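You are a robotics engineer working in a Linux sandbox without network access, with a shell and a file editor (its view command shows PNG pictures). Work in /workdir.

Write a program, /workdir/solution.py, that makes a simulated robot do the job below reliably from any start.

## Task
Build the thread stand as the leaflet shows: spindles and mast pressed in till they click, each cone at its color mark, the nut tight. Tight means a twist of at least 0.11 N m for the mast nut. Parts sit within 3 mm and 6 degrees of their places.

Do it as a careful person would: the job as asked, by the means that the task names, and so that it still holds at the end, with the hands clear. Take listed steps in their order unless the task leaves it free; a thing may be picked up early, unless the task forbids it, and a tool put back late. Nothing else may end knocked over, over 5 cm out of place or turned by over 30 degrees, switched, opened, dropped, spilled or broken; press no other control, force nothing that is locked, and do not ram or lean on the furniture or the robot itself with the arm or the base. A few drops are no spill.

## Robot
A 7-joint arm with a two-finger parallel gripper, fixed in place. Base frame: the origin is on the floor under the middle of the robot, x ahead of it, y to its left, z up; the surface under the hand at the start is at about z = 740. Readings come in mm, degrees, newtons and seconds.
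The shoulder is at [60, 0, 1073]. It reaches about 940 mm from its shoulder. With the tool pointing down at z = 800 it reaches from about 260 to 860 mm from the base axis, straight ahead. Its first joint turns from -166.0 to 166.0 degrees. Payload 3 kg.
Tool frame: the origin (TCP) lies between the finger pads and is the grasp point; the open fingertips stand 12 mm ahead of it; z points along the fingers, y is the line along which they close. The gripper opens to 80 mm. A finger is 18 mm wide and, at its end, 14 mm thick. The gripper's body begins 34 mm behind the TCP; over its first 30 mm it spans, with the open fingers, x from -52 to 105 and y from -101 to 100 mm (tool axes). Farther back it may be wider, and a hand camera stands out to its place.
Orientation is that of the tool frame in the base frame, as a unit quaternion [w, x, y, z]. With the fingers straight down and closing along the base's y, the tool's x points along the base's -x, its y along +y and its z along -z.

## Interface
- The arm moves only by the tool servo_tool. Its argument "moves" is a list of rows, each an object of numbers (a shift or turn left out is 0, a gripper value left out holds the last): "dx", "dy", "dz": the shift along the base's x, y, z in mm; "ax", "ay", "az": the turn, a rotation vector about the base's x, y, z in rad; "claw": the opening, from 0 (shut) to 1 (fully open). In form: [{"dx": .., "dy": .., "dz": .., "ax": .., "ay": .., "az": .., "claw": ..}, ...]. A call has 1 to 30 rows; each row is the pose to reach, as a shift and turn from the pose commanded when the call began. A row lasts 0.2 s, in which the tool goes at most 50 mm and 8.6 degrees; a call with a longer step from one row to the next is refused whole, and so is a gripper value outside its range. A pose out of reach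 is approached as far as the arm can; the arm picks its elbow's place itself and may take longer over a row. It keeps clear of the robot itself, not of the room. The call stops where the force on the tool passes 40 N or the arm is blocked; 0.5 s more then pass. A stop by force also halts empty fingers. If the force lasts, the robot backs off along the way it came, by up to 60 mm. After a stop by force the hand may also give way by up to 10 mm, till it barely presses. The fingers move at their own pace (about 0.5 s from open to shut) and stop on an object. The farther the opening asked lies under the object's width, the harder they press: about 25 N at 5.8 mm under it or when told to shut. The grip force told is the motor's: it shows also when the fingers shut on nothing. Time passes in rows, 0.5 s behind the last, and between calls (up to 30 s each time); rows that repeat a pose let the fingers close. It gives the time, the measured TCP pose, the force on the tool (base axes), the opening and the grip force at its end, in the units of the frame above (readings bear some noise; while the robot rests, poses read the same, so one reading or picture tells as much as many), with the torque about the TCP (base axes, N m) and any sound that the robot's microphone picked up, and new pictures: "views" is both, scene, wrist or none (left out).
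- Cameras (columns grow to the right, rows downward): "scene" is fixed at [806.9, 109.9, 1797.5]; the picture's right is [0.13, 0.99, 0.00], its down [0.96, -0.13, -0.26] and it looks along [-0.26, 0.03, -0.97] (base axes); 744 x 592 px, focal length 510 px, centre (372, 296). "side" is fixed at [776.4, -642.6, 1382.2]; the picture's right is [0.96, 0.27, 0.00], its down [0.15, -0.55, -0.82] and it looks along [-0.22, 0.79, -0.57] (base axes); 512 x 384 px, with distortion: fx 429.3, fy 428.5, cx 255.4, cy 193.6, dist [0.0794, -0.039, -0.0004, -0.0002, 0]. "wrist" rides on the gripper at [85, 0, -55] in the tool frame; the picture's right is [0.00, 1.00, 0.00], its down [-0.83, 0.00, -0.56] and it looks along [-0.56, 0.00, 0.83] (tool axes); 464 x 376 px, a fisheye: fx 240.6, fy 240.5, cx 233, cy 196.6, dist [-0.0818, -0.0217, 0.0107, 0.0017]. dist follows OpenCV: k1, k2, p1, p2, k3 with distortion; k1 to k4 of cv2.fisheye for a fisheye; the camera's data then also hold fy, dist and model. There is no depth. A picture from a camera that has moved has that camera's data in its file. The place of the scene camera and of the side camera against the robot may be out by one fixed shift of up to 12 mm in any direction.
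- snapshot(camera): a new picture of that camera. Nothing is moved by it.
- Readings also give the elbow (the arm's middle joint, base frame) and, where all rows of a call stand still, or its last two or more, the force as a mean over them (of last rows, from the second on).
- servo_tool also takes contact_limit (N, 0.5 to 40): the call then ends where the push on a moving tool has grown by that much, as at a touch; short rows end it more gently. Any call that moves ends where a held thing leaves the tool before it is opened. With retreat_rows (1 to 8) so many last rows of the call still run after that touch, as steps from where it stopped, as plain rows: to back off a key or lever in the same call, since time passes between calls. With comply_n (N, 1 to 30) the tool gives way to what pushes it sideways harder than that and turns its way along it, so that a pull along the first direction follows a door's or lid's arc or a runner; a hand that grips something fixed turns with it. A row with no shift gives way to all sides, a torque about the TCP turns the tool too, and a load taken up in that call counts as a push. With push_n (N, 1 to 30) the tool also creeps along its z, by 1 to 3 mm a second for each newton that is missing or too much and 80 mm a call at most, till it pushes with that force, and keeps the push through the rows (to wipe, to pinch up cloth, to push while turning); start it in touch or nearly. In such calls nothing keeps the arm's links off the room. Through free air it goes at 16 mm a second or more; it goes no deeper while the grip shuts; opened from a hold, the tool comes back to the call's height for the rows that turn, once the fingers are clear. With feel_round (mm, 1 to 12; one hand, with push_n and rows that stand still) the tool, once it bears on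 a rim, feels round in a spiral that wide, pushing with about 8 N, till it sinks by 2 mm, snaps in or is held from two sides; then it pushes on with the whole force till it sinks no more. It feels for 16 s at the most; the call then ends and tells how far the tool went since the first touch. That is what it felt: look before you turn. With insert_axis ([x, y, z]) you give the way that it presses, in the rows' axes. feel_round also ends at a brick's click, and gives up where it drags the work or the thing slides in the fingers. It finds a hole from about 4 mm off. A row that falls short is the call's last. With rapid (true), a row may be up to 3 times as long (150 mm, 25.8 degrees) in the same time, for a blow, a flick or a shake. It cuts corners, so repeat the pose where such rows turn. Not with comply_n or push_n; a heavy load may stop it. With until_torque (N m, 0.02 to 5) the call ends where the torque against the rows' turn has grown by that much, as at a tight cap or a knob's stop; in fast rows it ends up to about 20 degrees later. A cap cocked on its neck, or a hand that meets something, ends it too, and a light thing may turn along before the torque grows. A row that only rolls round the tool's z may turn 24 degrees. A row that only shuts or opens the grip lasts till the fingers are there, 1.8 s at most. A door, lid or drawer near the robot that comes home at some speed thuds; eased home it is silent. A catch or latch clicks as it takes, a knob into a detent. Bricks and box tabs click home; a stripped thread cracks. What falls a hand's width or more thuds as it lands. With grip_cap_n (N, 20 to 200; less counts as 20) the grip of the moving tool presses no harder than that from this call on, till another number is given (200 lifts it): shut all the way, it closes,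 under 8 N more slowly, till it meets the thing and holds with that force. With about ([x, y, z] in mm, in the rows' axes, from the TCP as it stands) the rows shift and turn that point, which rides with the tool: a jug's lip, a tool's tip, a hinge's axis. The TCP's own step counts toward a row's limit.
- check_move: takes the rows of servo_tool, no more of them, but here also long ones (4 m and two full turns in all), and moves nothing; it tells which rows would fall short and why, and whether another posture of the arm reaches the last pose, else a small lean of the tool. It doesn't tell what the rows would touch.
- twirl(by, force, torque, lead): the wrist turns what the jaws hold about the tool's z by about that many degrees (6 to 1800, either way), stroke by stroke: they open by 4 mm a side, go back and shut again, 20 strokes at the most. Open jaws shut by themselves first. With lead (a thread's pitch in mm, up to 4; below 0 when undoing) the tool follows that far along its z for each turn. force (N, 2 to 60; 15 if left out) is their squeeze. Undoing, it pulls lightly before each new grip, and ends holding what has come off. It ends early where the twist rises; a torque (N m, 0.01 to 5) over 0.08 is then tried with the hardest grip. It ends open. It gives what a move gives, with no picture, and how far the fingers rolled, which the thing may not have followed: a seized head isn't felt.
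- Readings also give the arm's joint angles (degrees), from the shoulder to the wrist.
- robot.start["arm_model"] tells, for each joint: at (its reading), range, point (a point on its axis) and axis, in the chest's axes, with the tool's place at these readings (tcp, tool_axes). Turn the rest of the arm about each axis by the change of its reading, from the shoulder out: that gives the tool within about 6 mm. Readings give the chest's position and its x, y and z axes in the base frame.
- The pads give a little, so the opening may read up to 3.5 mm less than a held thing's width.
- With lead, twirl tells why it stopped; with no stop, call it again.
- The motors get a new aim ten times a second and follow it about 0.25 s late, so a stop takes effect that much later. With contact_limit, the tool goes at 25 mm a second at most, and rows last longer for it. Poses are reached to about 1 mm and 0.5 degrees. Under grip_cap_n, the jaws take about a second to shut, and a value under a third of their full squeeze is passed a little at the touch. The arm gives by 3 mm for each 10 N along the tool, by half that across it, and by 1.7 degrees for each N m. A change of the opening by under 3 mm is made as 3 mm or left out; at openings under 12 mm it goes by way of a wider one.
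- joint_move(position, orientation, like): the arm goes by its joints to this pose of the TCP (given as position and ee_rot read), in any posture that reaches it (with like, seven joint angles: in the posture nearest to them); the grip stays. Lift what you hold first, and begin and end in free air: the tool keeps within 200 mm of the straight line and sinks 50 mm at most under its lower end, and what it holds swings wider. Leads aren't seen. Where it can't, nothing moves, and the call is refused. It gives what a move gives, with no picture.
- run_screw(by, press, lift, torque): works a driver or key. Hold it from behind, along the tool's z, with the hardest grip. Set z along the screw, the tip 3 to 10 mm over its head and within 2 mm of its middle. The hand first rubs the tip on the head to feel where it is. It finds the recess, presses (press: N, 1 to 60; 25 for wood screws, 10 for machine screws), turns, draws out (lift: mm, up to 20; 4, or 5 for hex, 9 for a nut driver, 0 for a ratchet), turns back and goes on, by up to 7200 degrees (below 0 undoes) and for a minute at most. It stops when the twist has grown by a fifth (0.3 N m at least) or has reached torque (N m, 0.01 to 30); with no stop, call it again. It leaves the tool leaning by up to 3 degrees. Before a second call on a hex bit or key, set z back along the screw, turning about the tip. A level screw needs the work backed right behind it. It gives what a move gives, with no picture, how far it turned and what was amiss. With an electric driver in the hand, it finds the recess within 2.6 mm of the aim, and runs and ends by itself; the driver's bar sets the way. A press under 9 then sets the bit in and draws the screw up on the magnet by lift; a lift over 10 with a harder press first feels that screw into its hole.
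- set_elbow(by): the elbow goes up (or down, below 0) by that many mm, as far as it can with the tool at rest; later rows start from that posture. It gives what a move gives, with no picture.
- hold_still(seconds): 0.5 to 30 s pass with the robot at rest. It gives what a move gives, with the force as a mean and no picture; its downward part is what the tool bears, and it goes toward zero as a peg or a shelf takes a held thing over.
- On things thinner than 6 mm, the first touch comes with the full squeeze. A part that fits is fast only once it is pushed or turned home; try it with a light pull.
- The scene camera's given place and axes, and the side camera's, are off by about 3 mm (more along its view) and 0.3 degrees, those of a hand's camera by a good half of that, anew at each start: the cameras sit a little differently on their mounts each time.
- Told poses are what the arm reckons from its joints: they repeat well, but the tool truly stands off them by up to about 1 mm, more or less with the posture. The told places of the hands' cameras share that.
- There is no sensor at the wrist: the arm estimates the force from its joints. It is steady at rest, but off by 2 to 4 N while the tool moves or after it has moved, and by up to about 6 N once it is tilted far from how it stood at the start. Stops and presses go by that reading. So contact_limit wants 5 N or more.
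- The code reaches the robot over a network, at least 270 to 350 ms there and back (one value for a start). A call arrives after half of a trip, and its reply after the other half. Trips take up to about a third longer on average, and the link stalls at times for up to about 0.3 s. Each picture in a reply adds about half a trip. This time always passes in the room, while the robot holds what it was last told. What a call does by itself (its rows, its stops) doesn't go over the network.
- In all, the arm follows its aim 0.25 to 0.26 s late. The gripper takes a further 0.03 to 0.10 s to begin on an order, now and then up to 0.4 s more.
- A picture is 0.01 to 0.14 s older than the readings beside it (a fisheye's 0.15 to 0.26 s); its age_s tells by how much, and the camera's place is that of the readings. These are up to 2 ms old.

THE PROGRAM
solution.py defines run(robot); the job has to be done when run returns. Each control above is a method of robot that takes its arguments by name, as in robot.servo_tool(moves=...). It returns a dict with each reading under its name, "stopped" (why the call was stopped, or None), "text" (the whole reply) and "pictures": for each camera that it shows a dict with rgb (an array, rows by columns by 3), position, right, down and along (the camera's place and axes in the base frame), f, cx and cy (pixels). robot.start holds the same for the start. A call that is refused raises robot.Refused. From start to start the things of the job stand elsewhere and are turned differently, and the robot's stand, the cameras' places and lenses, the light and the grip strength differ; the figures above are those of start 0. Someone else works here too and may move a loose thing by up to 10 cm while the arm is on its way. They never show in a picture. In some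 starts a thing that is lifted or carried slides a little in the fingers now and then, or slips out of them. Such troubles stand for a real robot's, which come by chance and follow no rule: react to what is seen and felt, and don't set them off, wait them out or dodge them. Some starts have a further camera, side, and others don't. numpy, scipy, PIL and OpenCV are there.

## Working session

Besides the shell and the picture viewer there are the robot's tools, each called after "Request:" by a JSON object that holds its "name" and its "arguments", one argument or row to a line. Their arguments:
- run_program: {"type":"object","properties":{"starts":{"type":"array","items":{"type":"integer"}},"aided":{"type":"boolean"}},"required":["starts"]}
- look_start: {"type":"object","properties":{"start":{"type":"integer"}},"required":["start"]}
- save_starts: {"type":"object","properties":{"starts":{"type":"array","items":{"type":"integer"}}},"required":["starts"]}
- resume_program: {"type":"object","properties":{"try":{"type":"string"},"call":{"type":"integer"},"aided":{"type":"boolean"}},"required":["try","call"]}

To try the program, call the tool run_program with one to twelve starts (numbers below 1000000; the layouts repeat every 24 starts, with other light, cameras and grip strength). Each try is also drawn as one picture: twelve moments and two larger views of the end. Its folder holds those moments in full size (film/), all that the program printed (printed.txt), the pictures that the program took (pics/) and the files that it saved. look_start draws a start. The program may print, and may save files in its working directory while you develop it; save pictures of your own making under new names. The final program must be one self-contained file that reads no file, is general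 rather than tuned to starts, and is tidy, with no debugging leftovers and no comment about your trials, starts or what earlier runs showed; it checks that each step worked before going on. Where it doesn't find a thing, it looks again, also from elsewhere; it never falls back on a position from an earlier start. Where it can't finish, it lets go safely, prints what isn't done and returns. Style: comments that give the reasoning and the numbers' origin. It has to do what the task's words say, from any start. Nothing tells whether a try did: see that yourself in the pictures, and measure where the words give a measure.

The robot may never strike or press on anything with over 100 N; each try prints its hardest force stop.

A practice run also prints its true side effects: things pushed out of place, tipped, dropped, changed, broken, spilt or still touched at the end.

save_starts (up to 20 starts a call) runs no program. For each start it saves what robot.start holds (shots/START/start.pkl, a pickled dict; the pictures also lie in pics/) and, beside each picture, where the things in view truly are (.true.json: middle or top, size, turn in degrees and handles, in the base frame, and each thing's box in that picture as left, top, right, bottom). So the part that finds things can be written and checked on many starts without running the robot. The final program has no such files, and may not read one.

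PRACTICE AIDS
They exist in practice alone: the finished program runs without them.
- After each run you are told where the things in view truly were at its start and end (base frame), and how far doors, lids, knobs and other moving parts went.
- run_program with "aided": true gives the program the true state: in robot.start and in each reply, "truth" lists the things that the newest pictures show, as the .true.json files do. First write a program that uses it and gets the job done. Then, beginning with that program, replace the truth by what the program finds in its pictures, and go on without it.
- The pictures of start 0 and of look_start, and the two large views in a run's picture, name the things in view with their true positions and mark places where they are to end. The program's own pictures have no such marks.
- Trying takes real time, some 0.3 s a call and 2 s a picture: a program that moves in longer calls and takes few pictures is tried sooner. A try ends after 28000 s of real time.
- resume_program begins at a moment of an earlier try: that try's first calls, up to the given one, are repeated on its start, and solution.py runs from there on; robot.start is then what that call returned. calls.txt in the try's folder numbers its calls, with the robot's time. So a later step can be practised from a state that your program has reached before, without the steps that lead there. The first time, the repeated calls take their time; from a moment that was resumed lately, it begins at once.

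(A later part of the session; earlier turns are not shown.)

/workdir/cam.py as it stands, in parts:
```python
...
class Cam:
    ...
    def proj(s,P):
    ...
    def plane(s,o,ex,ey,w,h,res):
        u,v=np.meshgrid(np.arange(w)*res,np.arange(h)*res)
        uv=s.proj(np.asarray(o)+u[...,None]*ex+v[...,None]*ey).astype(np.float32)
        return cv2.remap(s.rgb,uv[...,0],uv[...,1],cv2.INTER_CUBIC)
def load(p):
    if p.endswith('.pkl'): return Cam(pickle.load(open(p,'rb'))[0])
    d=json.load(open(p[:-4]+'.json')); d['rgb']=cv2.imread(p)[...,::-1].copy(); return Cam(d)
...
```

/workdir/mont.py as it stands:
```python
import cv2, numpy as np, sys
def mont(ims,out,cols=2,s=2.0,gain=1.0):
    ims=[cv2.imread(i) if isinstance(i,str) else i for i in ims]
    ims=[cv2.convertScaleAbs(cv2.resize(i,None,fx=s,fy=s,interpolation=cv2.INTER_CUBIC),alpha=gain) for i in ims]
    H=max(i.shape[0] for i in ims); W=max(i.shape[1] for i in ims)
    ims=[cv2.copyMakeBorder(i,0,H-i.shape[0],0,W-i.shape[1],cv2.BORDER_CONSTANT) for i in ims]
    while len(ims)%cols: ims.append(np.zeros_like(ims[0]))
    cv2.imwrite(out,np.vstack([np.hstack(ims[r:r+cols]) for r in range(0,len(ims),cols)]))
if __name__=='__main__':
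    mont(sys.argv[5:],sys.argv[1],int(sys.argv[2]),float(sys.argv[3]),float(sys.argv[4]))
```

View /workdir/v/a.png

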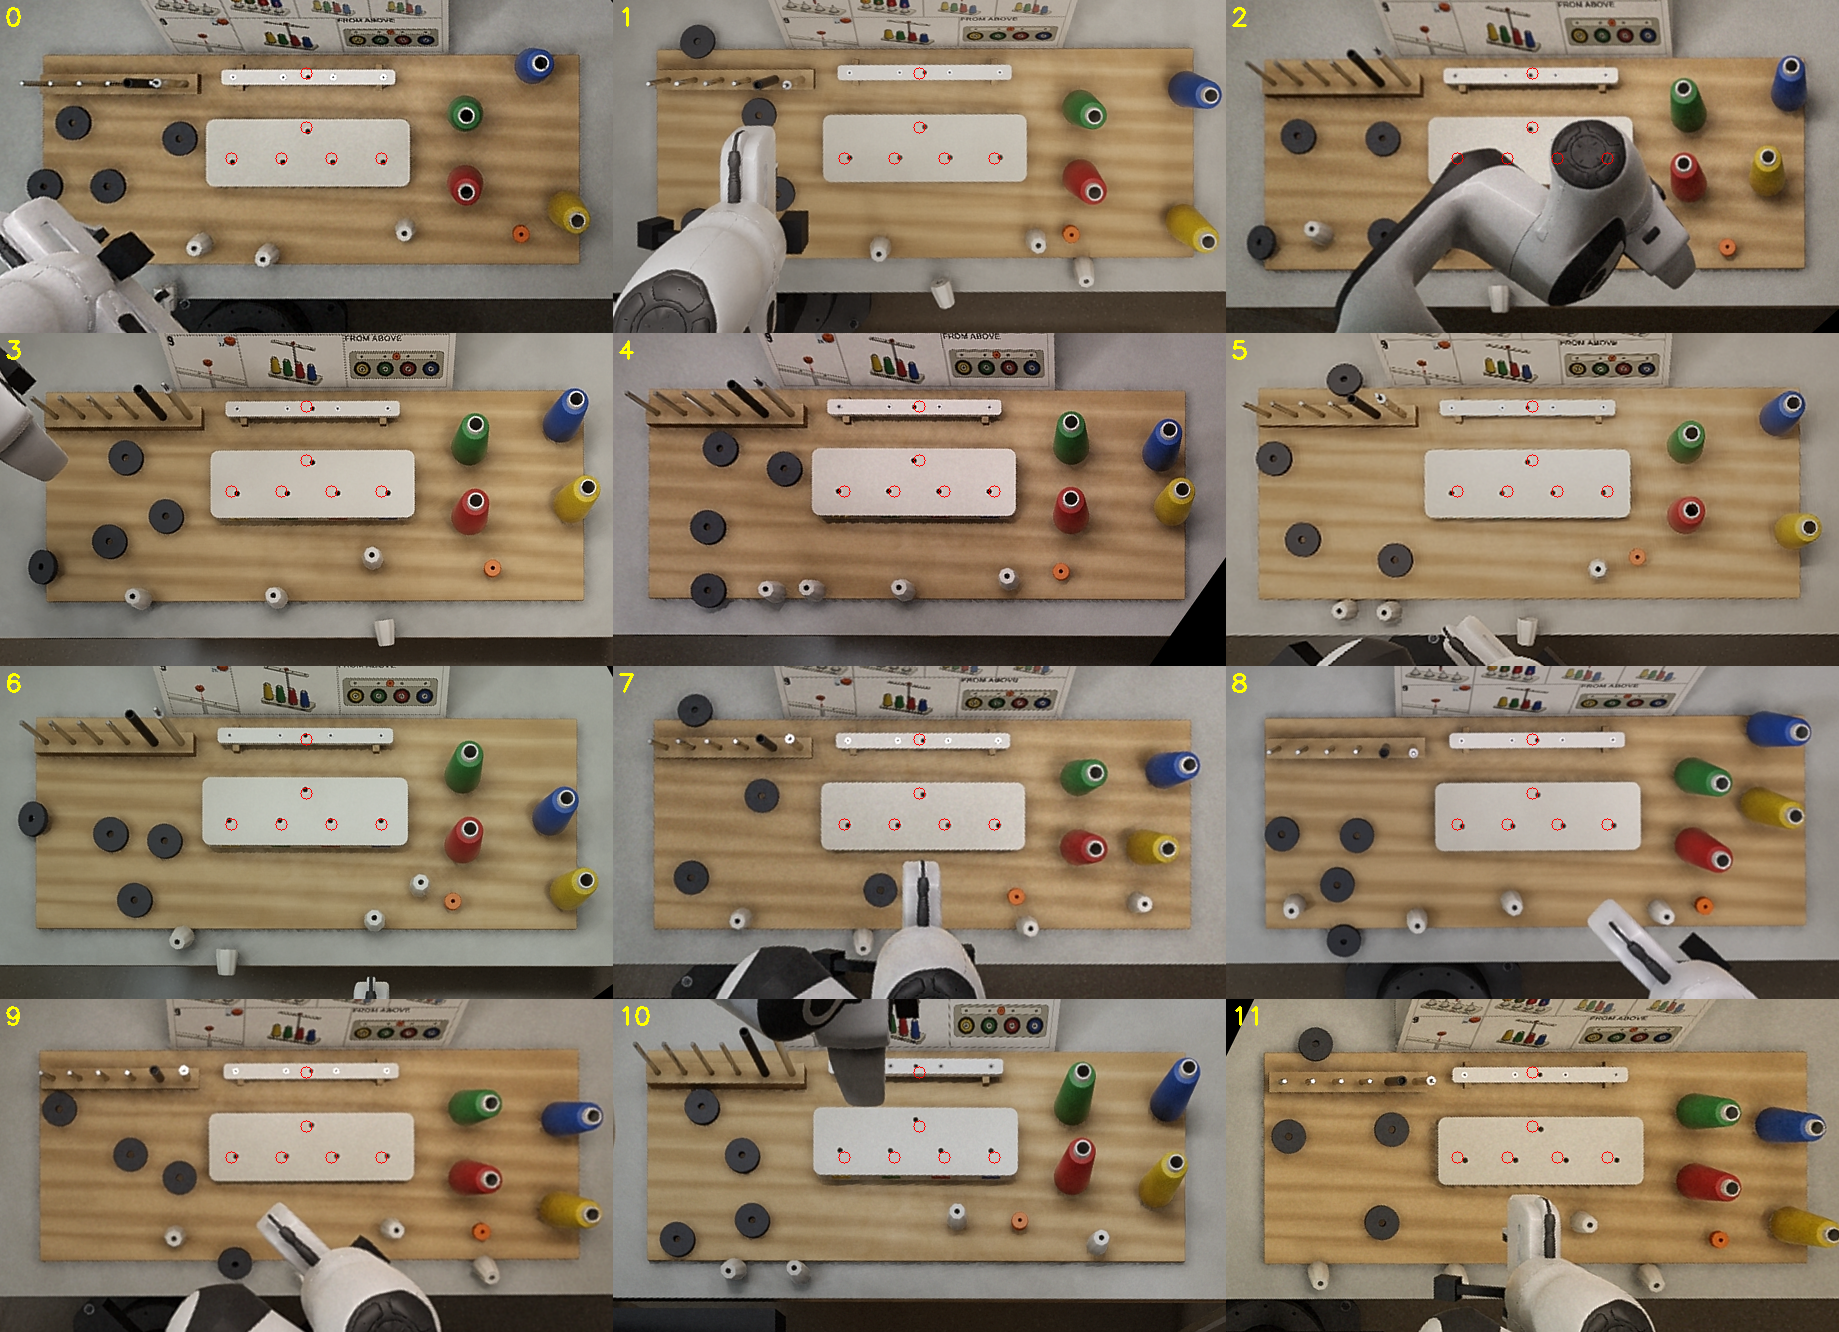

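View /workdir/v/b.png

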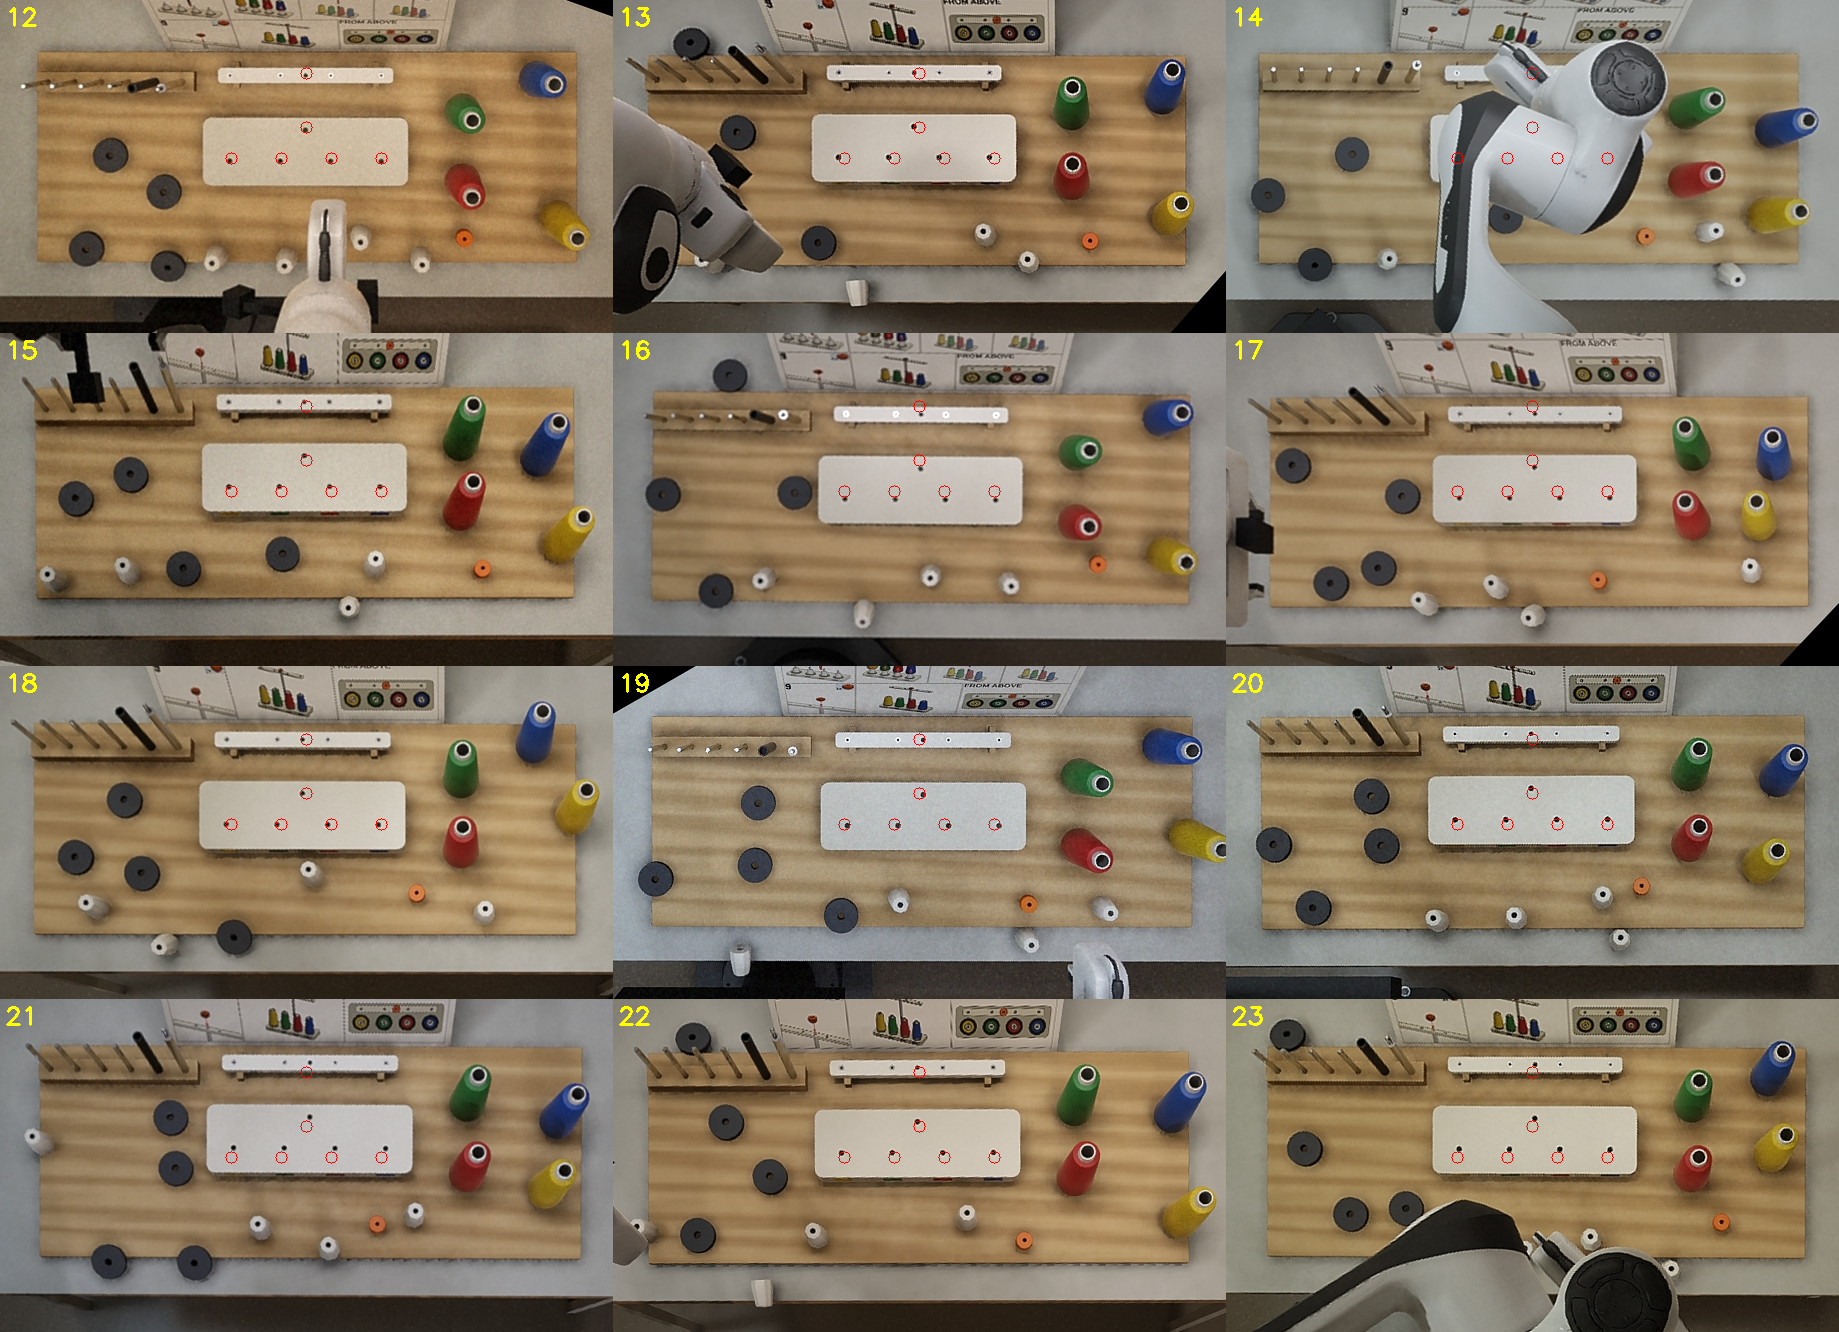

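```bash
cd /workdir; cat > lib0.py <<'E'
import numpy as np, cv2, pickle, time
from scipy.spatial.transform import Rotation as Rot
np.set_printoptions(precision=2,suppress=True)
def quatR(q): return Rot.from_quat([q[1],q[2],q[3],q[0]]).as_matrix()
def down(head, tilt=0.0, roll=0.0):
    h=np.radians(head); f=np.array([np.cos(h),np.sin(h),0]); z=np.array([0,0,-1.]); x=-f; y=np.cross(z,x)
    R=np.c_[x,y,z]
    return Rot.from_rotvec(np.radians(roll)*f).as_matrix()@Rot.from_rotvec(-np.radians(tilt)*y).as_matrix()@R
class Arm:
    def __init__(s,robot,o=(673,277),yaw=-45):
        s.r=robot; s.o=np.r_[o,0.]; s.K=Rot.from_euler('z',yaw,degrees=True).as_matrix(); s.take(robot.start,'start')
    def take(s,r,what):
        s.last=r
        if 'position' in r:
            s.p=s.K.T@(np.array(r['position'])-s.o); s.R=s.K.T@quatR(r['ee_rot'])
        extra=[l for l in r['text'].split('\n') if l.split(':')[0] not in ('time','position','ee_rot','force','torque','opening','finger_force','elbow','chest position','chest axes','joint angles','mean force',"joints allow a turn about the tool's z of")]
        print(what,'| t',r.get('time'),'p',s.p,'F',s.K.T@np.array(r.get('mean force',r.get('force',[0,0,0]))),'T',r.get('torque'),'op',r.get('opening'),r.get('finger_force'),'q',r.get('joint angles'),extra)
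        return r
    def go(s,p=None,R=None,claw=None,step=40,hold=0,**kw):
        p=s.p if p is None else np.array(p,float); R=s.R if R is None else R
        d=p-s.p; rv=Rot.from_matrix(R@s.R.T).as_rotvec()
        n=max(1,int(np.ceil(max(np.linalg.norm(d)/step,np.linalg.norm(rv)/np.radians(8)))))
        if n+hold>30:
            s.go(s.p+d/2,Rot.from_rotvec(rv/2).as_matrix()@s.R,claw,step); return s.go(p,R,claw,step,hold,**kw)
        rows=[]
        for i in list(range(1,n+1))+[n]*hold:
            t=i/n; row=dict(zip(('dx','dy','dz','ax','ay','az'),map(float,np.r_[s.K@d*t,s.K@rv*t])))
            if claw is not None: row['claw']=claw/80
            rows.append(row)
        return s.take(s.r.servo_tool(moves=rows,**kw),f'go {p} {claw} {kw}')
    def fine(s,p,R=None,**kw):
        R=s.R if R is None else R
        s.go(p,R,hold=1,**kw)
        for i in range(3):
            if np.linalg.norm(s.p-p)<0.25: break
            s.go(p,R,hold=1)
    def grip(s,w,**kw): return s.take(s.r.servo_tool(moves=[{'claw':w/80}]*3,**kw),f'grip {w} {kw}')
    def still(s,n=3,**kw): return s.take(s.r.servo_tool(moves=[{'dx':0.}]*n,**kw),f'still {kw}')
    def snap(s,name,cam='wrist'):
        r=s.r.snapshot(camera=cam); pic=dict(r['pictures'][cam])
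        pic['position']=s.K.T@(pic['position']-s.o)
        for k in ('right','down','along'): pic[k]=s.K.T@pic[k]
        pickle.dump((pic,dict(p=s.p,R=s.R,truth=r.get('truth'),opening=s.last.get('opening'))),open(name+'.pkl','wb'))
        cv2.imwrite(name+'.png',pic['rgb'][...,::-1]); return pic
    def truth(s,name):
        for t in s.last.get('truth',[]):
            if name in t['name']: print('   TRUE',t['name'],s.K.T@(np.array(t['centre'])-s.o),t['tilt'],t['yaw'],t['foot_top_z'])
E
cat lib0.py > solution.py; cat >> solution.py <<'E'
def run(robot):
    a=Arm(robot)
    k=0
    for p,h in (((0,-110,930),90),((0,-110,930),150),((0,-110,930),210),((0,-110,930),270),((0,-110,930),180),((0,-110,930),30),((0,-110,930),-10),((0,-90,830),90),((-75,-90,820),90),((75,-90,820),90),((0,-50,900),90)):
        a.fine(p,down(h)); a.snap(f'cal{k}'); k+=1
    a.fine((-205,-10,920),down(90)); a.snap('m0')
    a.fine((-205,30,900),down(90)); a.snap('m1')
    a.fine((-205,-10,900),down(150)); a.snap('m2')
    a.fine((-325,-10,870),down(90)); a.snap('s0')
    a.fine((-325,30,870),down(90)); a.snap('s1')
    a.fine((-220,-300,900),down(150))
    a.fine((-218,-334,810),down(180)); a.snap('l0')
    a.fine((-218,-334,810),down(90)); a.snap('l1')
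    a.fine((-218,-334,810),down(0)); a.snap('l2')
    a.fine((-63,-268,850),down(0))
    a.fine((-63,-268,800),down(0)); a.snap('h0')
    a.fine((-30,-268,800),down(0)); a.snap('h1')
    a.fine((100,-268,900),down(0))
    a.fine((235,-160,880),down(0)); a.snap('c0')
    a.fine((270,-160,880),down(0)); a.snap('c1')
    a.fine((280,-260,880),down(0)); a.snap('n0')
    a.fine((270,-280,830),down(0)); a.snap('n1')
    a.fine((200,-200,1000),down(90))
    a.fine((100,-100,1200),down(90,45))
    a.go((140,-40,1400),down(45,90),hold=2); a.snap('hand0','scene')
    a.go(None,down(45,90)@Rot.from_euler('z',90,degrees=True).as_matrix(),hold=2); a.snap('hand1','scene')
    a.go(None,None,claw=20,hold=3); a.snap('hand2','scene'); a.snap('hand3')
E
```

```text
(no output)
```

Request:
{"name": "run_program", "arguments": {
  "starts": [0],
  "aided": true
}}

```text
start 0: the program ran to its end; ended at 194 s after 147 calls; force stops 0; side effects: none; picture: runs/004_start0/film.png
truly, at the start (base frame, mm): foam pad middle [370.0, 483.0, 753.0], turned -49.0 degrees; cone holder middle [379.0, 215.0, 768.0], turned 179.0 degrees; yellow thread cone middle [806.0, -137.0, 802.0], turned -66.0 degrees; foam pad middle [467.0, 351.0, 753.0], turned 126.0 degrees; cone holder middle [283.0, 195.0, 754.0], turned -44.0 degrees; green thread cone middle [800.0, 72.0, 802.0], turned -45.0 degrees; foam pad middle [272.0, 445.0, 753.0], turned -148.0 degrees; cone holder middle [439.0, 132.0, 768.0], turned 9.0 degrees; red thread cone middle [726.0, -2.0, 802.0], turned -45.0 degrees; foam pad middle [339.0, 378.0, 753.0], turned -155.0 degrees; cone holder middle [613.0, 12.0, 768.0], turned -10.0 degrees; blue thread cone middle [923.0, 51.0, 802.0], turned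 125.0 degrees; thread guide bar middle [673.0, 277.0, 765.0], turned -45.0 degrees; spindle middle [394.0, 542.0, 794.0], turned -45.0 degrees; spindle middle [422.0, 514.0, 794.0], turned -45.0 degrees; spindle middle [450.0, 486.0, 794.0], turned -45.0 degrees
truly, at the end (base frame, mm): foam pad middle [370.0, 483.0, 753.0], turned -49.0 degrees; cone holder middle [379.0, 215.0, 768.0], turned 179.0 degrees; yellow thread cone middle [806.0, -137.0, 802.0], turned -66.0 degrees; foam pad middle [467.0, 351.0, 753.0], turned 126.0 degrees; cone holder middle [283.0, 195.0, 754.0], turned -44.0 degrees; green thread cone middle [800.0, 72.0, 802.0], turned -45.0 degrees; foam pad middle [272.0, 445.0, 753.0], turned -148.0 degrees; cone holder middle [439.0, 132.0, 768.0], turned 9.0 degrees; red thread cone middle [726.0, -2.0, 802.0], turned -45.0 degrees; foam pad middle [339.0, 378.0, 753.0], turned -155.0 degrees; cone holder middle [613.0, 12.0, 768.0], turned -10.0 degrees; blue thread cone middle [923.0, 51.0, 802.0], turned 125.0 degrees; thread guide bar middle [673.0, 277.0, 765.0], turned -45.0 degrees; spindle middle [394.0, 542.0, 794.0], turned -45.0 degrees; spindle middle [422.0, 514.0, 794.0], turned -45.0 degrees; spindle middle [450.0, 486.0, 794.0], turned -45.0 degrees
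9.9 0.0 q [0.5, 32.1, -11.1, 112.4, 10.0, 36.4, 28.0] []
go [ 270. -280.  830.] None {} | t 167.3 p [ 269.27 -280.01  829.8 ] F [0.42 1.41 1.2 ] T [-0.12, 0.12, -0.08] op 79.9 0.0 q [0.5, 32.1, -11.1, 112.4, 9.9, 36.4, 28.1] []
go [ 270. -280.  830.] None {} | t 168.5 p [ 270.61 -280.08  829.5 ] F [0.07 0.78 1.  ] T [-0.14, 0.08, 0.02] op 79.9 0.0 q [0.4, 32.3, -11.1, 112.1, 10.0, 36.5, 28.0] []
go [ 270. -280.  830.] None {} | t 169.7 p [ 270.26 -279.73  829.9 ] F [-0.    0.14  1.5 ] T [-0.06, 0.04, -0.02] op 79.9 0.0 q [0.5, 32.2, -11.1, 112.2, 9.9, 36.5, 28.0] []
go [ 200. -200. 1000.] None {} | t 173.6 p [ 199.97 -200.11 1000.7 ] F [ 0.71 -0.28  0.8 ] T [-0.04, 0.12, 0.0] op 79.9 0.0 q [-4.1, 15.0, 3.8, 109.5, -1.4, 55.4, -44.8] []
go [ 200. -200. 1000.] None {} | t 174.8 p [ 200.25 -200.11  999.7 ] F [ 0.35 -0.21  0.9 ] T [-0.09, 0.12, 0.05] op 79.9 0.1 q [-4.1, 15.1, 3.8, 109.6, -1.4, 55.3, -44.7] []
go [ 200. -200. 1000.] None {} | t 176.2 p [ 199.62 -199.62  999.6 ] F [-0.    0.14  2.  ] T [-0.07, 0.06, 0.08] op 79.9 0.0 q [-4.3, 15.3, 3.9, 109.1, -0.7, 55.9, -45.1] []
go [ 200. -200. 1000.] None {} | t 177.3 p [ 199.97 -200.39  999.8 ] F [-0.14 -0.    2.4 ] T [0.0, 0.03, 0.01] op 79.9 0.1 q [-4.1, 15.0, 3.8, 109.6, -1.4, 55.3, -44.7] []
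go [ 100. -100. 1200.] None {} | t 179.8 p [  99.98  -99.7  1200.3 ] F [-1.84  0.71  1.3 ] T [-0.15, -0.11, 0.12] op 79.9 0.1 q [-1.8, -5.0, 10.5, 117.9, 45.7, 37.1, -66.0] []
go [ 100. -100. 1200.] None {} | t 181.0 p [ 100.13  -99.84 1200.3 ] F [-1.98  0.71  1.3 ] T [-0.16, -0.12, 0.1] op 79.9 0.0 q [-1.8, -5.0, 10.5, 117.9, 45.7, 37.2, -66.0] []
go [ 100. -100. 1200.] None {} | t 182.2 p [ 100.13  -99.84 1200.3 ] F [-1.91  0.78  1.3 ] T [-0.16, -0.11, 0.11] op 79.9 0.0 q [-1.8, -5.0, 10.5, 117.9, 45.7, 37.2, -66.0] []
go [ 100. -100. 1200.] None {} | t 183.4 p [  99.77 -100.34 1199.4 ] F [-1.7  -0.71  1.5 ] T [-0.07, -0.1, 0.12] op 79.9 0.1 q [-1.8, -5.1, 10.5, 118.1, 45.8, 37.1, -66.1] []
go [ 140.  -40. 1400.] None {} | t 186.2 p [ 140.36  -39.95 1400.  ] F [-1.14 -0.59  0.22] T [-0.07, 0.08, -0.26] op 79.9 0.2 q [10.0, 10.5, 17.6, 93.3, 64.0, -30.8, -63.7] []
go [ 140.36  -39.95 1400.  ] None {} | t 190.3 p [ 139.94  -39.53 1400.4 ] F [-1.52 -0.33  0.49] T [-0.01, 0.11, -0.2] op 79.9 0.1 q [1.3, 11.3, 27.8, 92.9, 63.2, -32.4, 25.0] []
go [ 139.94  -39.53 1400.4 ] 20 {} | t 192.8 p [ 139.94  -39.39 1400.3 ] F [-1.27 -0.15  0.47] T [-0.02, 0.11, -0.2] op 20.2 0.1 q [1.3, 11.3, 27.8, 92.9, 63.2, -32.4, 24.9] []
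```

```bash
cd /workdir; d=$(ls -d runs/* | tail -1); echo $d; cut -c1-200 $d/printed.txt | head -24; cd $d; python3 ../../mont.py ../../v/a.png 4 1 1.4 m0.png m1.png m2.png s0.png s1.png l0.png l1.png l2.png h0.png h1.png c0.png c1.png n0.png n1.png hand3.png cal7.png;  python3 ../../mont.py ../../v/b.png 3 0.8 1.4 hand{0,1,2}.png
```

```text
runs/004_start0
start | t 0.0 p [-117.95 -204.21 1092.7 ] F [0. 0. 0.] T [0.0, 0.0, 0.01] op 79.9 0.1 q [29.3, -19.2, 0.0, 136.0, 0.0, 63.3, 29.3] []
go [   0. -110.  930.] None {} | t 2.1 p [  -0.07 -109.96  929.2 ] F [-1.27  0.28  0.9 ] T [-0.11, -0.05, -0.17] op 79.9 0.1 q [25.4, 14.7, -5.1, 121.7, 1.7, 44.0, -25.7] []
go [   0. -110.  930.] None {} | t 3.3 p [  -0.14 -109.74  930.7 ] F [0.42 0.85 2.2 ] T [-0.01, 0.13, -0.14] op 79.9 0.1 q [25.3, 14.3, -5.0, 122.3, 2.0, 43.0, -25.8] []
go [   0. -110.  930.] None {} | t 4.5 p [  -0.21 -110.8   929.5 ] F [ 0.21 -0.21  0.7 ] T [-0.04, -0.02, -0.1] op 79.9 0.1 q [25.3, 14.5, -5.0, 122.1, 1.8, 43.6, -26.1] []
go [   0. -110.  930.] None {} | t 5.7 p [   0.42 -109.04  930.8 ] F [-0.07  0.35  1.4 ] T [-0.09, 0.01, -0.07] op 79.9 0.0 q [25.3, 14.6, -5.0, 121.7, 1.8, 43.8, -26.0] []
go [   0. -110.  930.] None {} | t 8.7 p [   0.21 -110.24  930.3 ] F [1.41 0.28 0.8 ] T [0.17, 0.23, -0.04] op 79.9 0.0 q [17.6, 14.4, 2.8, 122.1, -0.7, 43.5, -83.9] []
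go [   0. -110.  930.] None {} | t 9.9 p [   0.   -110.31  930.2 ] F [1.48 0.21 1.  ] T [0.17, 0.23, -0.04] op 79.9 0.1 q [17.6, 14.4, 2.8, 122.1, -0.7, 43.5, -83.9] []
go [   0. -110.  930.] None {} | t 11.1 p [   0.07 -110.66  929.  ] F [0.92 0.64 1.6 ] T [0.09, 0.21, 0.0] op 79.9 0.0 q [17.8, 14.6, 2.7, 121.9, -1.4, 43.7, -83.8] []
go [   0. -110.  930.] None {} | t 12.3 p [  -0.28 -109.18  930.4 ] F [ 0.35 -0.21  0.4 ] T [0.02, 0.02, -0.06] op 79.9 0.0 q [17.7, 14.3, 2.8, 122.3, -1.1, 42.9, -83.9] []
go [   0. -110.  930.] None {} | t 15.4 p [   0.21 -110.1   930.1 ] F [0.92 0.78 2.5 ] T [-0.01, 0.15, 0.02] op 79.9 0.0 q [10.0, 14.7, 10.6, 121.9, -3.8, 43.8, -141.9] []
go [   0. -110.  930.] None {} | t 16.6 p [   0.28 -110.03  930.2 ] F [0.99 0.85 2.5 ] T [-0.01, 0.16, 0.02] op 79.9 0.0 q [10.1, 14.7, 10.5, 121.9, -3.8, 43.8, -141.8] []
go [   0. -110.  930.] None {} | t 17.8 p [   0.21 -110.1   929.3 ] F [0.78 0.49 2.5 ] T [0.01, 0.24, 0.04] op 79.9 0.2 q [10.1, 14.6, 10.5, 122.3, -4.1, 43.0, -142.0] []
go [   0. -110.  930.] None {} | t 19.1 p [  -0.85 -110.73  930.2 ] F [ 0.21 -0.21  2.1 ] T [-0.02, 0.19, 0.02] op 79.9 0.0 q [10.3, 14.7, 10.4, 121.9, -4.4, 44.1, -141.2] []
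go [   0. -110.  930.] None {} | t 22.1 p [   0.28 -108.75  930.2 ] F [0.35 0.49 1.9 ] T [-0.11, 0.02, -0.06] op 79.9 0.1 q [4.9, 15.3, 15.8, 121.5, -6.0, 44.2, -200.6] []
go [   0. -110.  930.] None {} | t 23.3 p [   0.49 -110.38  930.3 ] F [0.57 0.99 1.5 ] T [-0.1, -0.02, 0.03] op 79.9 0.0 q [4.7, 14.8, 15.9, 122.4, -5.6, 43.1, -200.8] []
go [   0. -110.  930.] None {} | t 24.5 p [  -0.64 -110.24  929.5 ] F [-0.21  0.49  1.9 ] T [-0.15, 0.01, -0.03] op 79.9 0.0 q [5.0, 15.1, 15.8, 121.8, -5.9, 44.1, -200.0] []
go [   0. -110.  930.] None {} | t 25.7 p [   0.42 -109.6   929.6 ] F [-0.35 -0.07  0.7 ] T [-0.12, 0.08, -0.06] op 79.9 0.0 q [5.0, 15.1, 15.8, 122.0, -6.3, 43.5, -200.2] []
go [   0. -110.  930.] None {} | t 29.5 p [  -0.14 -110.17  930.3 ] F [0.42 0.71 2.  ] T [-0.09, 0.17, 0.02] op 79.9 0.0 q [14.1, 14.5, 6.4, 122.1, -2.2, 43.5, -113.1] []
go [   0. -110.  930.] None {} | t 30.8 p [  -0.14 -110.17  930.3 ] F [0.42 0.71 1.9 ] T [-0.09, 0.17, 0.01] op 79.9 0.0 q [14.1, 14.5, 6.4, 122.1, -2.2, 43.5, -113.2] []
go [   0. -110.  930.] None {} | t 32.0 p [  -0.14 -110.17  930.3 ] F [0.49 0.64 1.9 ] T [-0.09, 0.18, 0.01] op 79.9 0.1 q [14.1, 14.5, 6.4, 122.1, -2.2, 43.5, -113.2] []
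go [   0. -110.  930.] None {} | t 33.2 p [  -0.14 -110.03  929.2 ] F [-0.57  0.85  0.3 ] T [-0.09, 0.07, 0.09] op 79.9 0.0 q [14.3, 14.7, 6.3, 121.9, -2.8, 43.8, -112.6] []
go [   0. -110.  930.] None {} | t 38.5 p [   0.21 -109.67  930.3 ] F [-0.35 -0.49  0.9 ] T [0.02, -0.03, 0.03] op 79.9 0.1 q [32.9, 14.8, -12.8, 122.0, 4.9, 43.5, 32.3] []
go [   0. -110.  930.] None {} | t 39.7 p [   0.28 -109.88  930.4 ] F [-0.71  0.85  1.7 ] T [-0.07, 0.13, -0.06] op 79.9 0.1 q [33.1, 14.8, -12.9, 121.9, 4.3, 43.8, 32.3] []
go [   0. -110.  930.] None {} | t 40.9 p [  -0.49 -110.52  929.5 ] F [0.78 0.49 1.6 ] T [0.03, 0.13, -0.11] op 79.9 0.1 q [32.9, 14.7, -12.7, 122.3, 4.9, 43.3, 31.8] []
```

View /workdir/v/a.png

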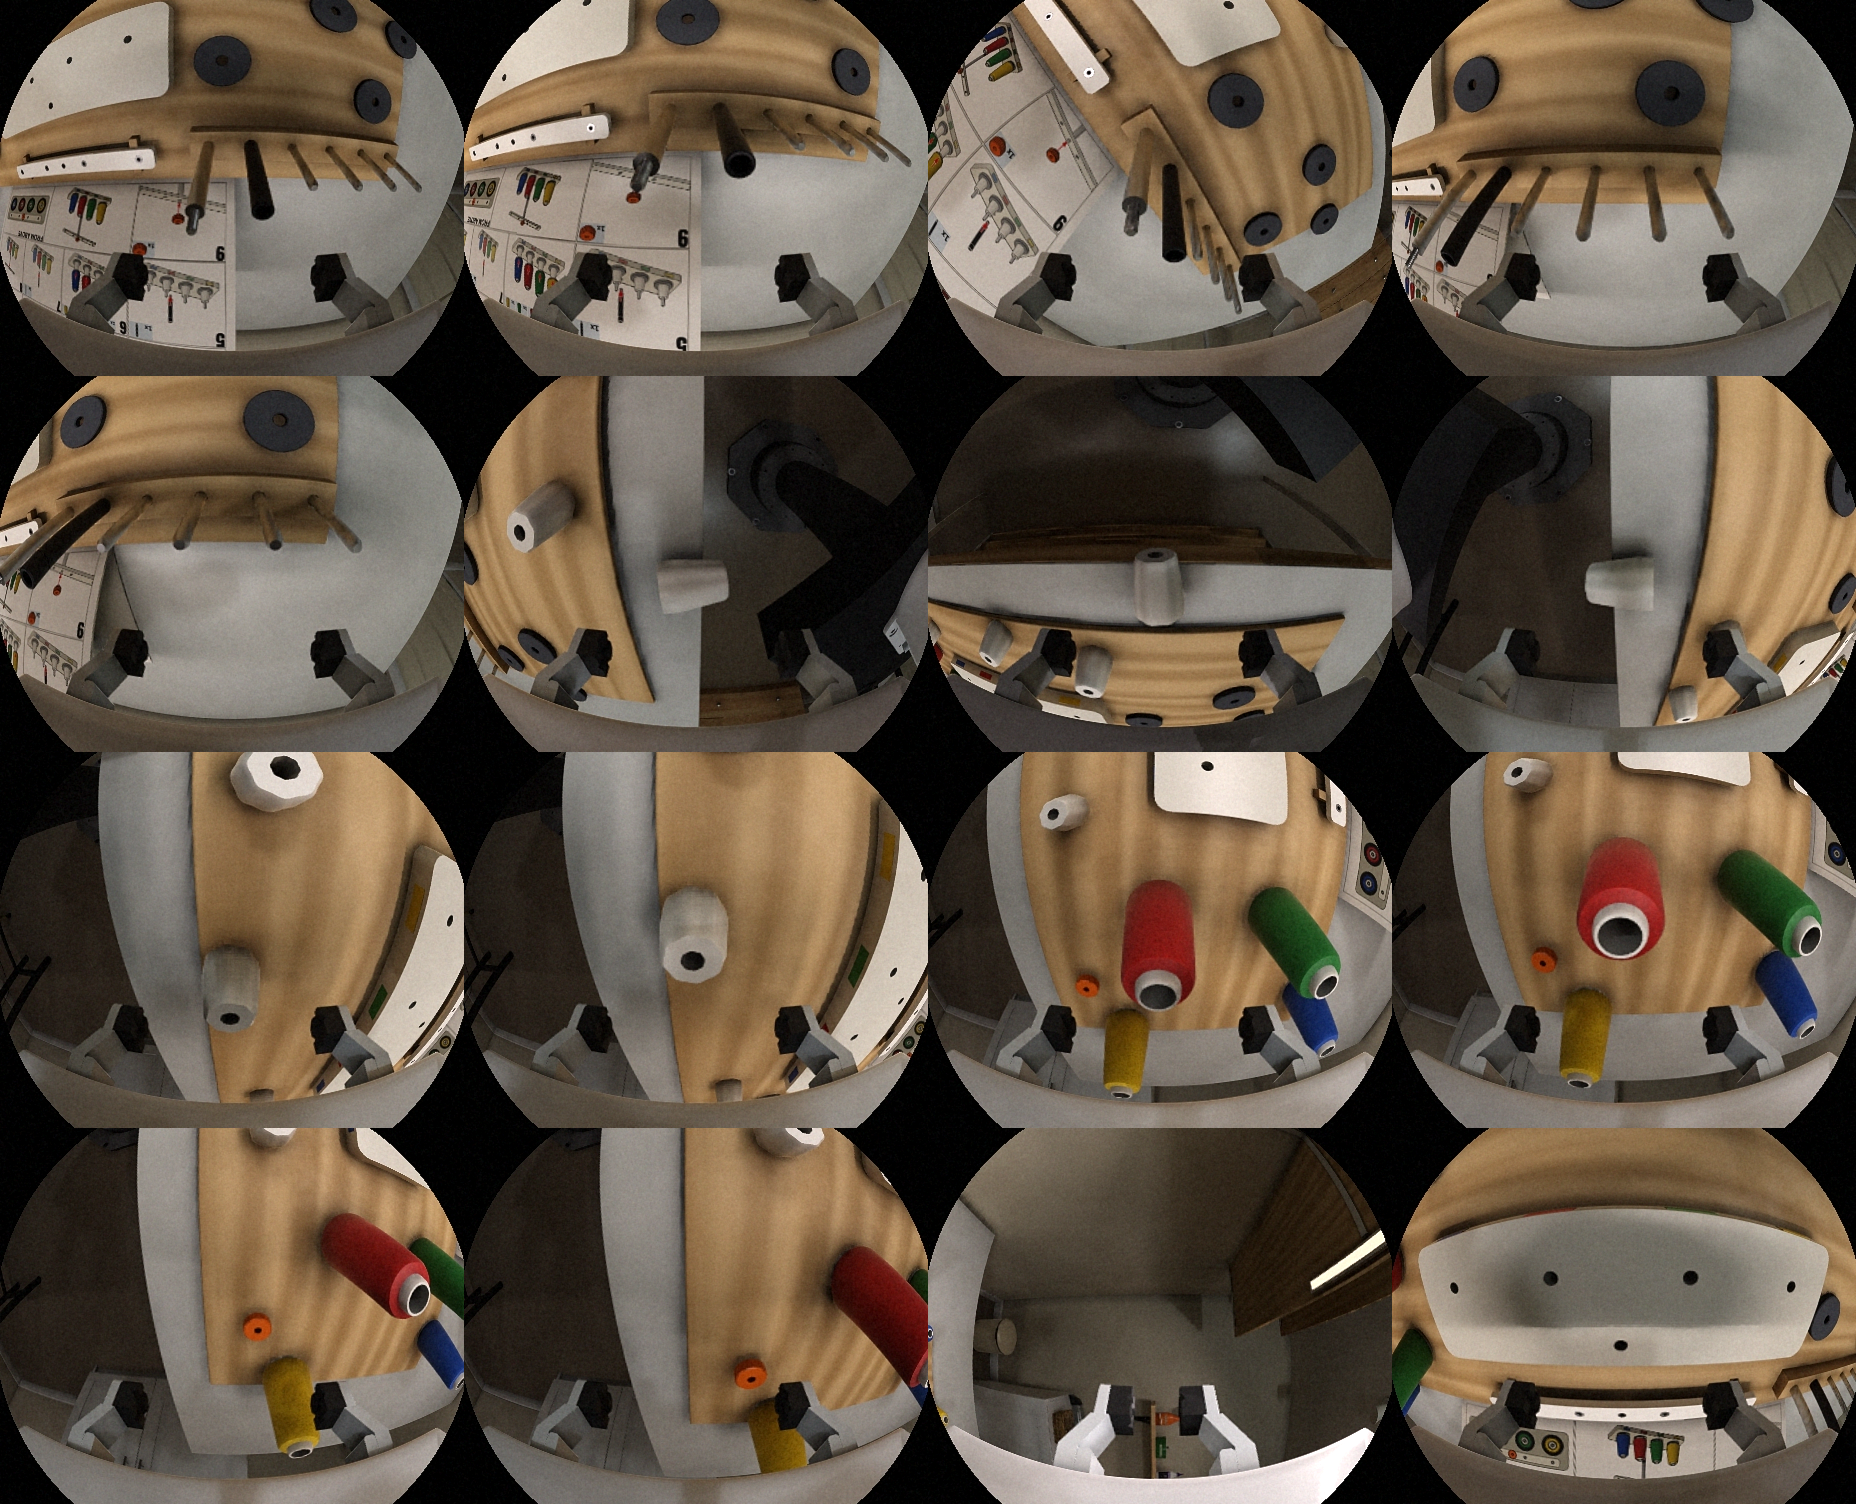

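View /workdir/v/b.png

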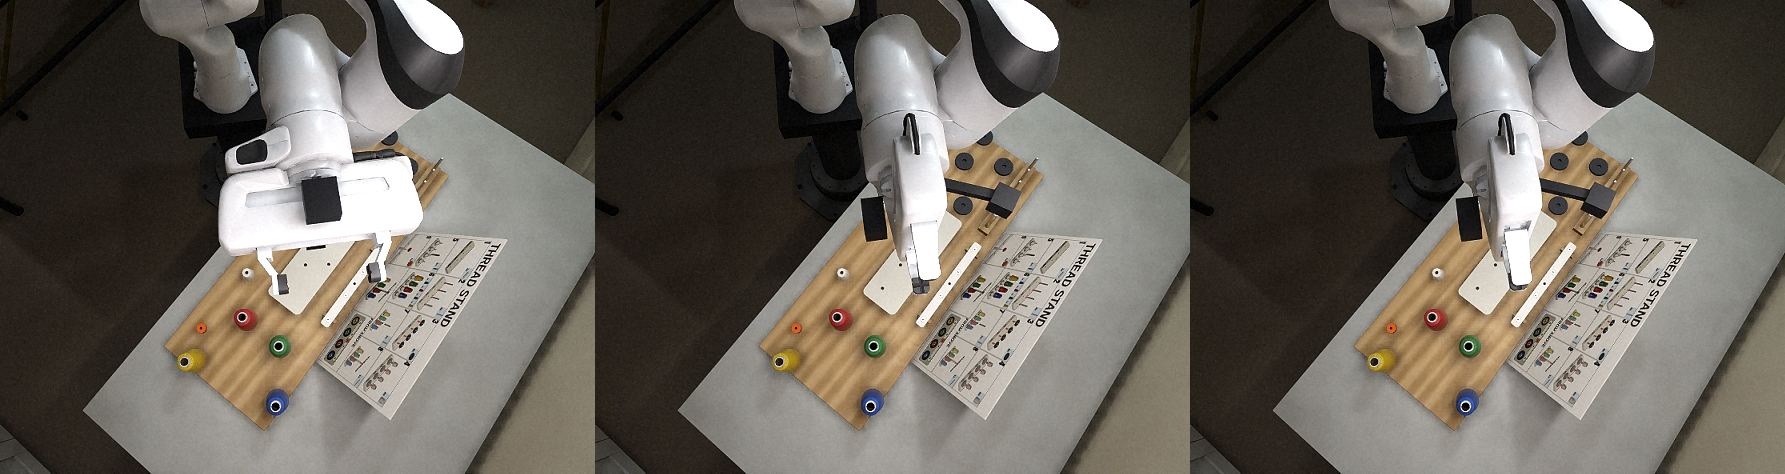

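```bash
cd /workdir; cat > t.py <<'E'
from cam import *
from mont import mont
import copy
from scipy.optimize import least_squares
from scipy.spatial.transform import Rotation as Rot
np.set_printoptions(precision=2,suppress=True)
d='runs/004_start0/'
H=np.array([[-112.5,-127,769],[-37.5,-127,769],[37.5,-127,769],[112.5,-127,769],[0,-81,769]])
def hole(c,X):
    res=.25;n=97
    for it in range(2):
        g=c.plane(X-[12,12,0],np.array([1.,0,0]),np.array([0,1.,0]),n,n,res).mean(2)
        Y,Xx=(np.mgrid[:n,:n]*res-12); r=np.hypot(Xx,Y)
        bg=np.median(g[(r>8)&(r<11)]); m=np.clip((0.65-g/bg)/0.2,0,1)*(r<9)
        if bg<50 or m.sum()*res*res<25 or m.sum()*res*res>110: return None
        X=X+[(m*Xx).sum()/m.sum(),(m*Y).sum()/m.sum(),0]
    return X,2*np.sqrt(m.sum()*res*res/np.pi)
obs=[]
for i in range(11):
    c=load(d+f'cal{i}.pkl'); row=[]
    for j,X in enumerate(H):
        r=hole(c,X)
        if r: obs.append((c,j,c.proj(r[0]),i)); row.append((r[0]-X)[:2].round(1).tolist()+[round(float(r[1]),1)])
    print(i,row)
def adj(c,x):
    c=copy.copy(c); c.o=c.o+x[:3]@c.M; c.M=Rot.from_rotvec(np.radians(x[3:6])).as_matrix()@c.M; return c
def res(x):
    P=x[6:].reshape(5,3)
    return np.concatenate([adj(c,x).proj(P[j])-uv for c,j,uv,i in obs])
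r=least_squares(res,np.r_[np.zeros(6),H.ravel()],loss='soft_l1',f_scale=.3)
print(r.x[:6]); print(r.x[6:].reshape(5,3)); e=r.fun.reshape(-1,2)
for i in range(11): print(i,e[[o[3]==i for o in obs]].round(1).tolist())
np.save('cal0.npy',r.x[:6])
x=r.x
C={n:adj(load(d+n+'.pkl'),x) for n in 'm0 m1 m2 s0 s1 l0 l1 l2 h0 h1 c0 c1 n0 n1'.split()}
ex,ey,ez=np.eye(3)
def grid(c,o,a,b,w,h,res):
    im=c.plane(np.array(o,float),a,b,int(w/res),int(h/res),res)[...,::-1].copy(); im=cv2.convertScaleAbs(im,alpha=1.5)
    for t in range(0,w,10): cv2.line(im,(int(t/res),0),(int(t/res),12 if t%50 else 25),(0,255,255)); 
    for t in range(0,h,10): cv2.line(im,(0,int(t/res)),(12 if t%50 else 25,int(t/res)),(0,255,255)); 
    for t in range(0,w,10):
        for u in range(0,h,10): im[int(u/res),int(t/res)]=(0,255,0);im[int(u/res),int(t/res)+1]=(0,255,0)
    return im
mont([grid(C['m0'],(-280,-10,900),ex,-ez,130,160,.25),grid(C['s0'],(-400,-10,900),ex,-ez,130,160,.25),grid(C['c0'],(235,-210,900),ey,-ez,110,160,.25),
  grid(C['h0'],(-63,-308,810),ey,-ez,80,80,.15),grid(C['l0'],(-218,-374,800),ey,-ez,80,80,.15),grid(C['n1'],(290,-280,761),ex,ey,80,80,.15)],'v/a.png',3,1)
E
python3 t.py
```

```text
0 [[2.2, -0.4, 8.2], [2.1, -0.5, 8.1], [1.9, -0.8, 8.2], [2.0, -1.1, 8.2], [2.3, -0.8, 8.0]]
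1 [[2.8, 1.9, 7.7], [2.4, 1.6, 8.1], [2.1, 1.2, 8.3], [1.9, 1.0, 8.4], [2.6, 1.4, 8.1]]
2 [[0.7, 3.1, 7.8], [0.2, 2.7, 8.1], [0.1, 2.3, 8.2], [-0.0, 1.8, 8.3], [0.3, 2.4, 8.1]]
3 [[-1.4, 2.0, 8.1], [-1.5, 1.6, 7.9], [-1.7, 1.4, 7.9], [-1.8, 1.2, 7.9], [-1.3, 1.4, 7.9]]
4 [[1.9, 2.7, 8.0], [1.4, 2.2, 8.0], [1.2, 2.0, 8.1], [1.1, 1.6, 8.3], [1.4, 2.1, 8.2]]
5 [[0.1, -1.5, 8.3], [-0.1, -1.9, 8.3], [-0.1, -2.3, 8.1], [-0.4, -2.7, 8.0], [0.1, -2.2, 8.1]]
6 [[-1.1, -1.2, 8.3], [-1.3, -1.5, 8.1], [-1.5, -1.9, 8.0], [-1.8, -2.2, 7.9], [-1.2, -1.7, 8.2]]
7 [[1.7, -0.3, 8.4], [1.5, -0.4, 8.5], [1.5, -0.6, 8.5], [1.6, -0.8, 8.5], [1.7, -0.7, 8.4]]
8 [[1.6, -0.6, 8.5], [1.5, -1.0, 8.5], [1.7, -1.2, 8.4], [1.6, -1.1, 8.4]]
9 [[1.6, -0.1, 8.3], [1.5, -0.3, 8.4], [1.5, -0.5, 8.5], [1.5, -0.7, 8.5], [1.8, -0.6, 8.4]]
10 [[1.7, -0.4, 8.4], [1.7, -0.6, 8.4], [1.6, -0.8, 8.4], [1.7, -1.1, 8.4], [1.9, -0.8, 8.4]]
[ 0.78  5.3  -6.76  0.14 -0.3   0.1 ]
[[-112.29 -126.8   777.69]
 [ -37.29 -126.77  777.8 ]
 [  37.59 -126.74  777.62]
 [ 112.57 -126.74  777.57]
 [   0.15  -80.78  777.64]]
0 [[-0.0, -0.1], [0.1, -0.2], [0.0, -0.2], [-0.0, -0.1], [0.1, -0.2]]
1 [[0.2, 0.1], [0.2, 0.2], [0.1, 0.1], [0.1, -0.1], [0.2, 0.2]]
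2 [[0.1, 0.2], [0.1, 0.0], [0.0, -0.0], [-0.1, -0.2], [0.1, -0.1]]
3 [[-0.3, 0.2], [-0.2, 0.1], [-0.2, -0.0], [-0.3, 0.0], [-0.2, 0.0]]
4 [[0.1, 0.1], [0.0, 0.0], [0.0, -0.1], [-0.0, -0.1], [0.1, -0.1]]
5 [[-0.1, -0.0], [-0.0, 0.2], [0.2, 0.2], [0.1, 0.2], [0.0, 0.2]]
6 [[0.2, -0.3], [0.3, -0.1], [0.3, -0.2], [0.3, -0.1], [0.2, -0.1]]
7 [[-0.2, -0.1], [-0.1, -0.0], [0.0, -0.2], [-0.1, -0.2], [-0.0, -0.1]]
8 [[-0.1, 0.1], [-0.3, 0.1], [-0.3, 0.1], [-0.2, 0.2]]
9 [[-0.5, -0.0], [-0.4, 0.1], [-0.1, 0.1], [0.1, 0.1], [-0.3, -0.1]]
10 [[-0.1, 0.0], [0.1, -0.0], [0.0, -0.1], [-0.1, -0.1], [0.1, 0.0]]
```

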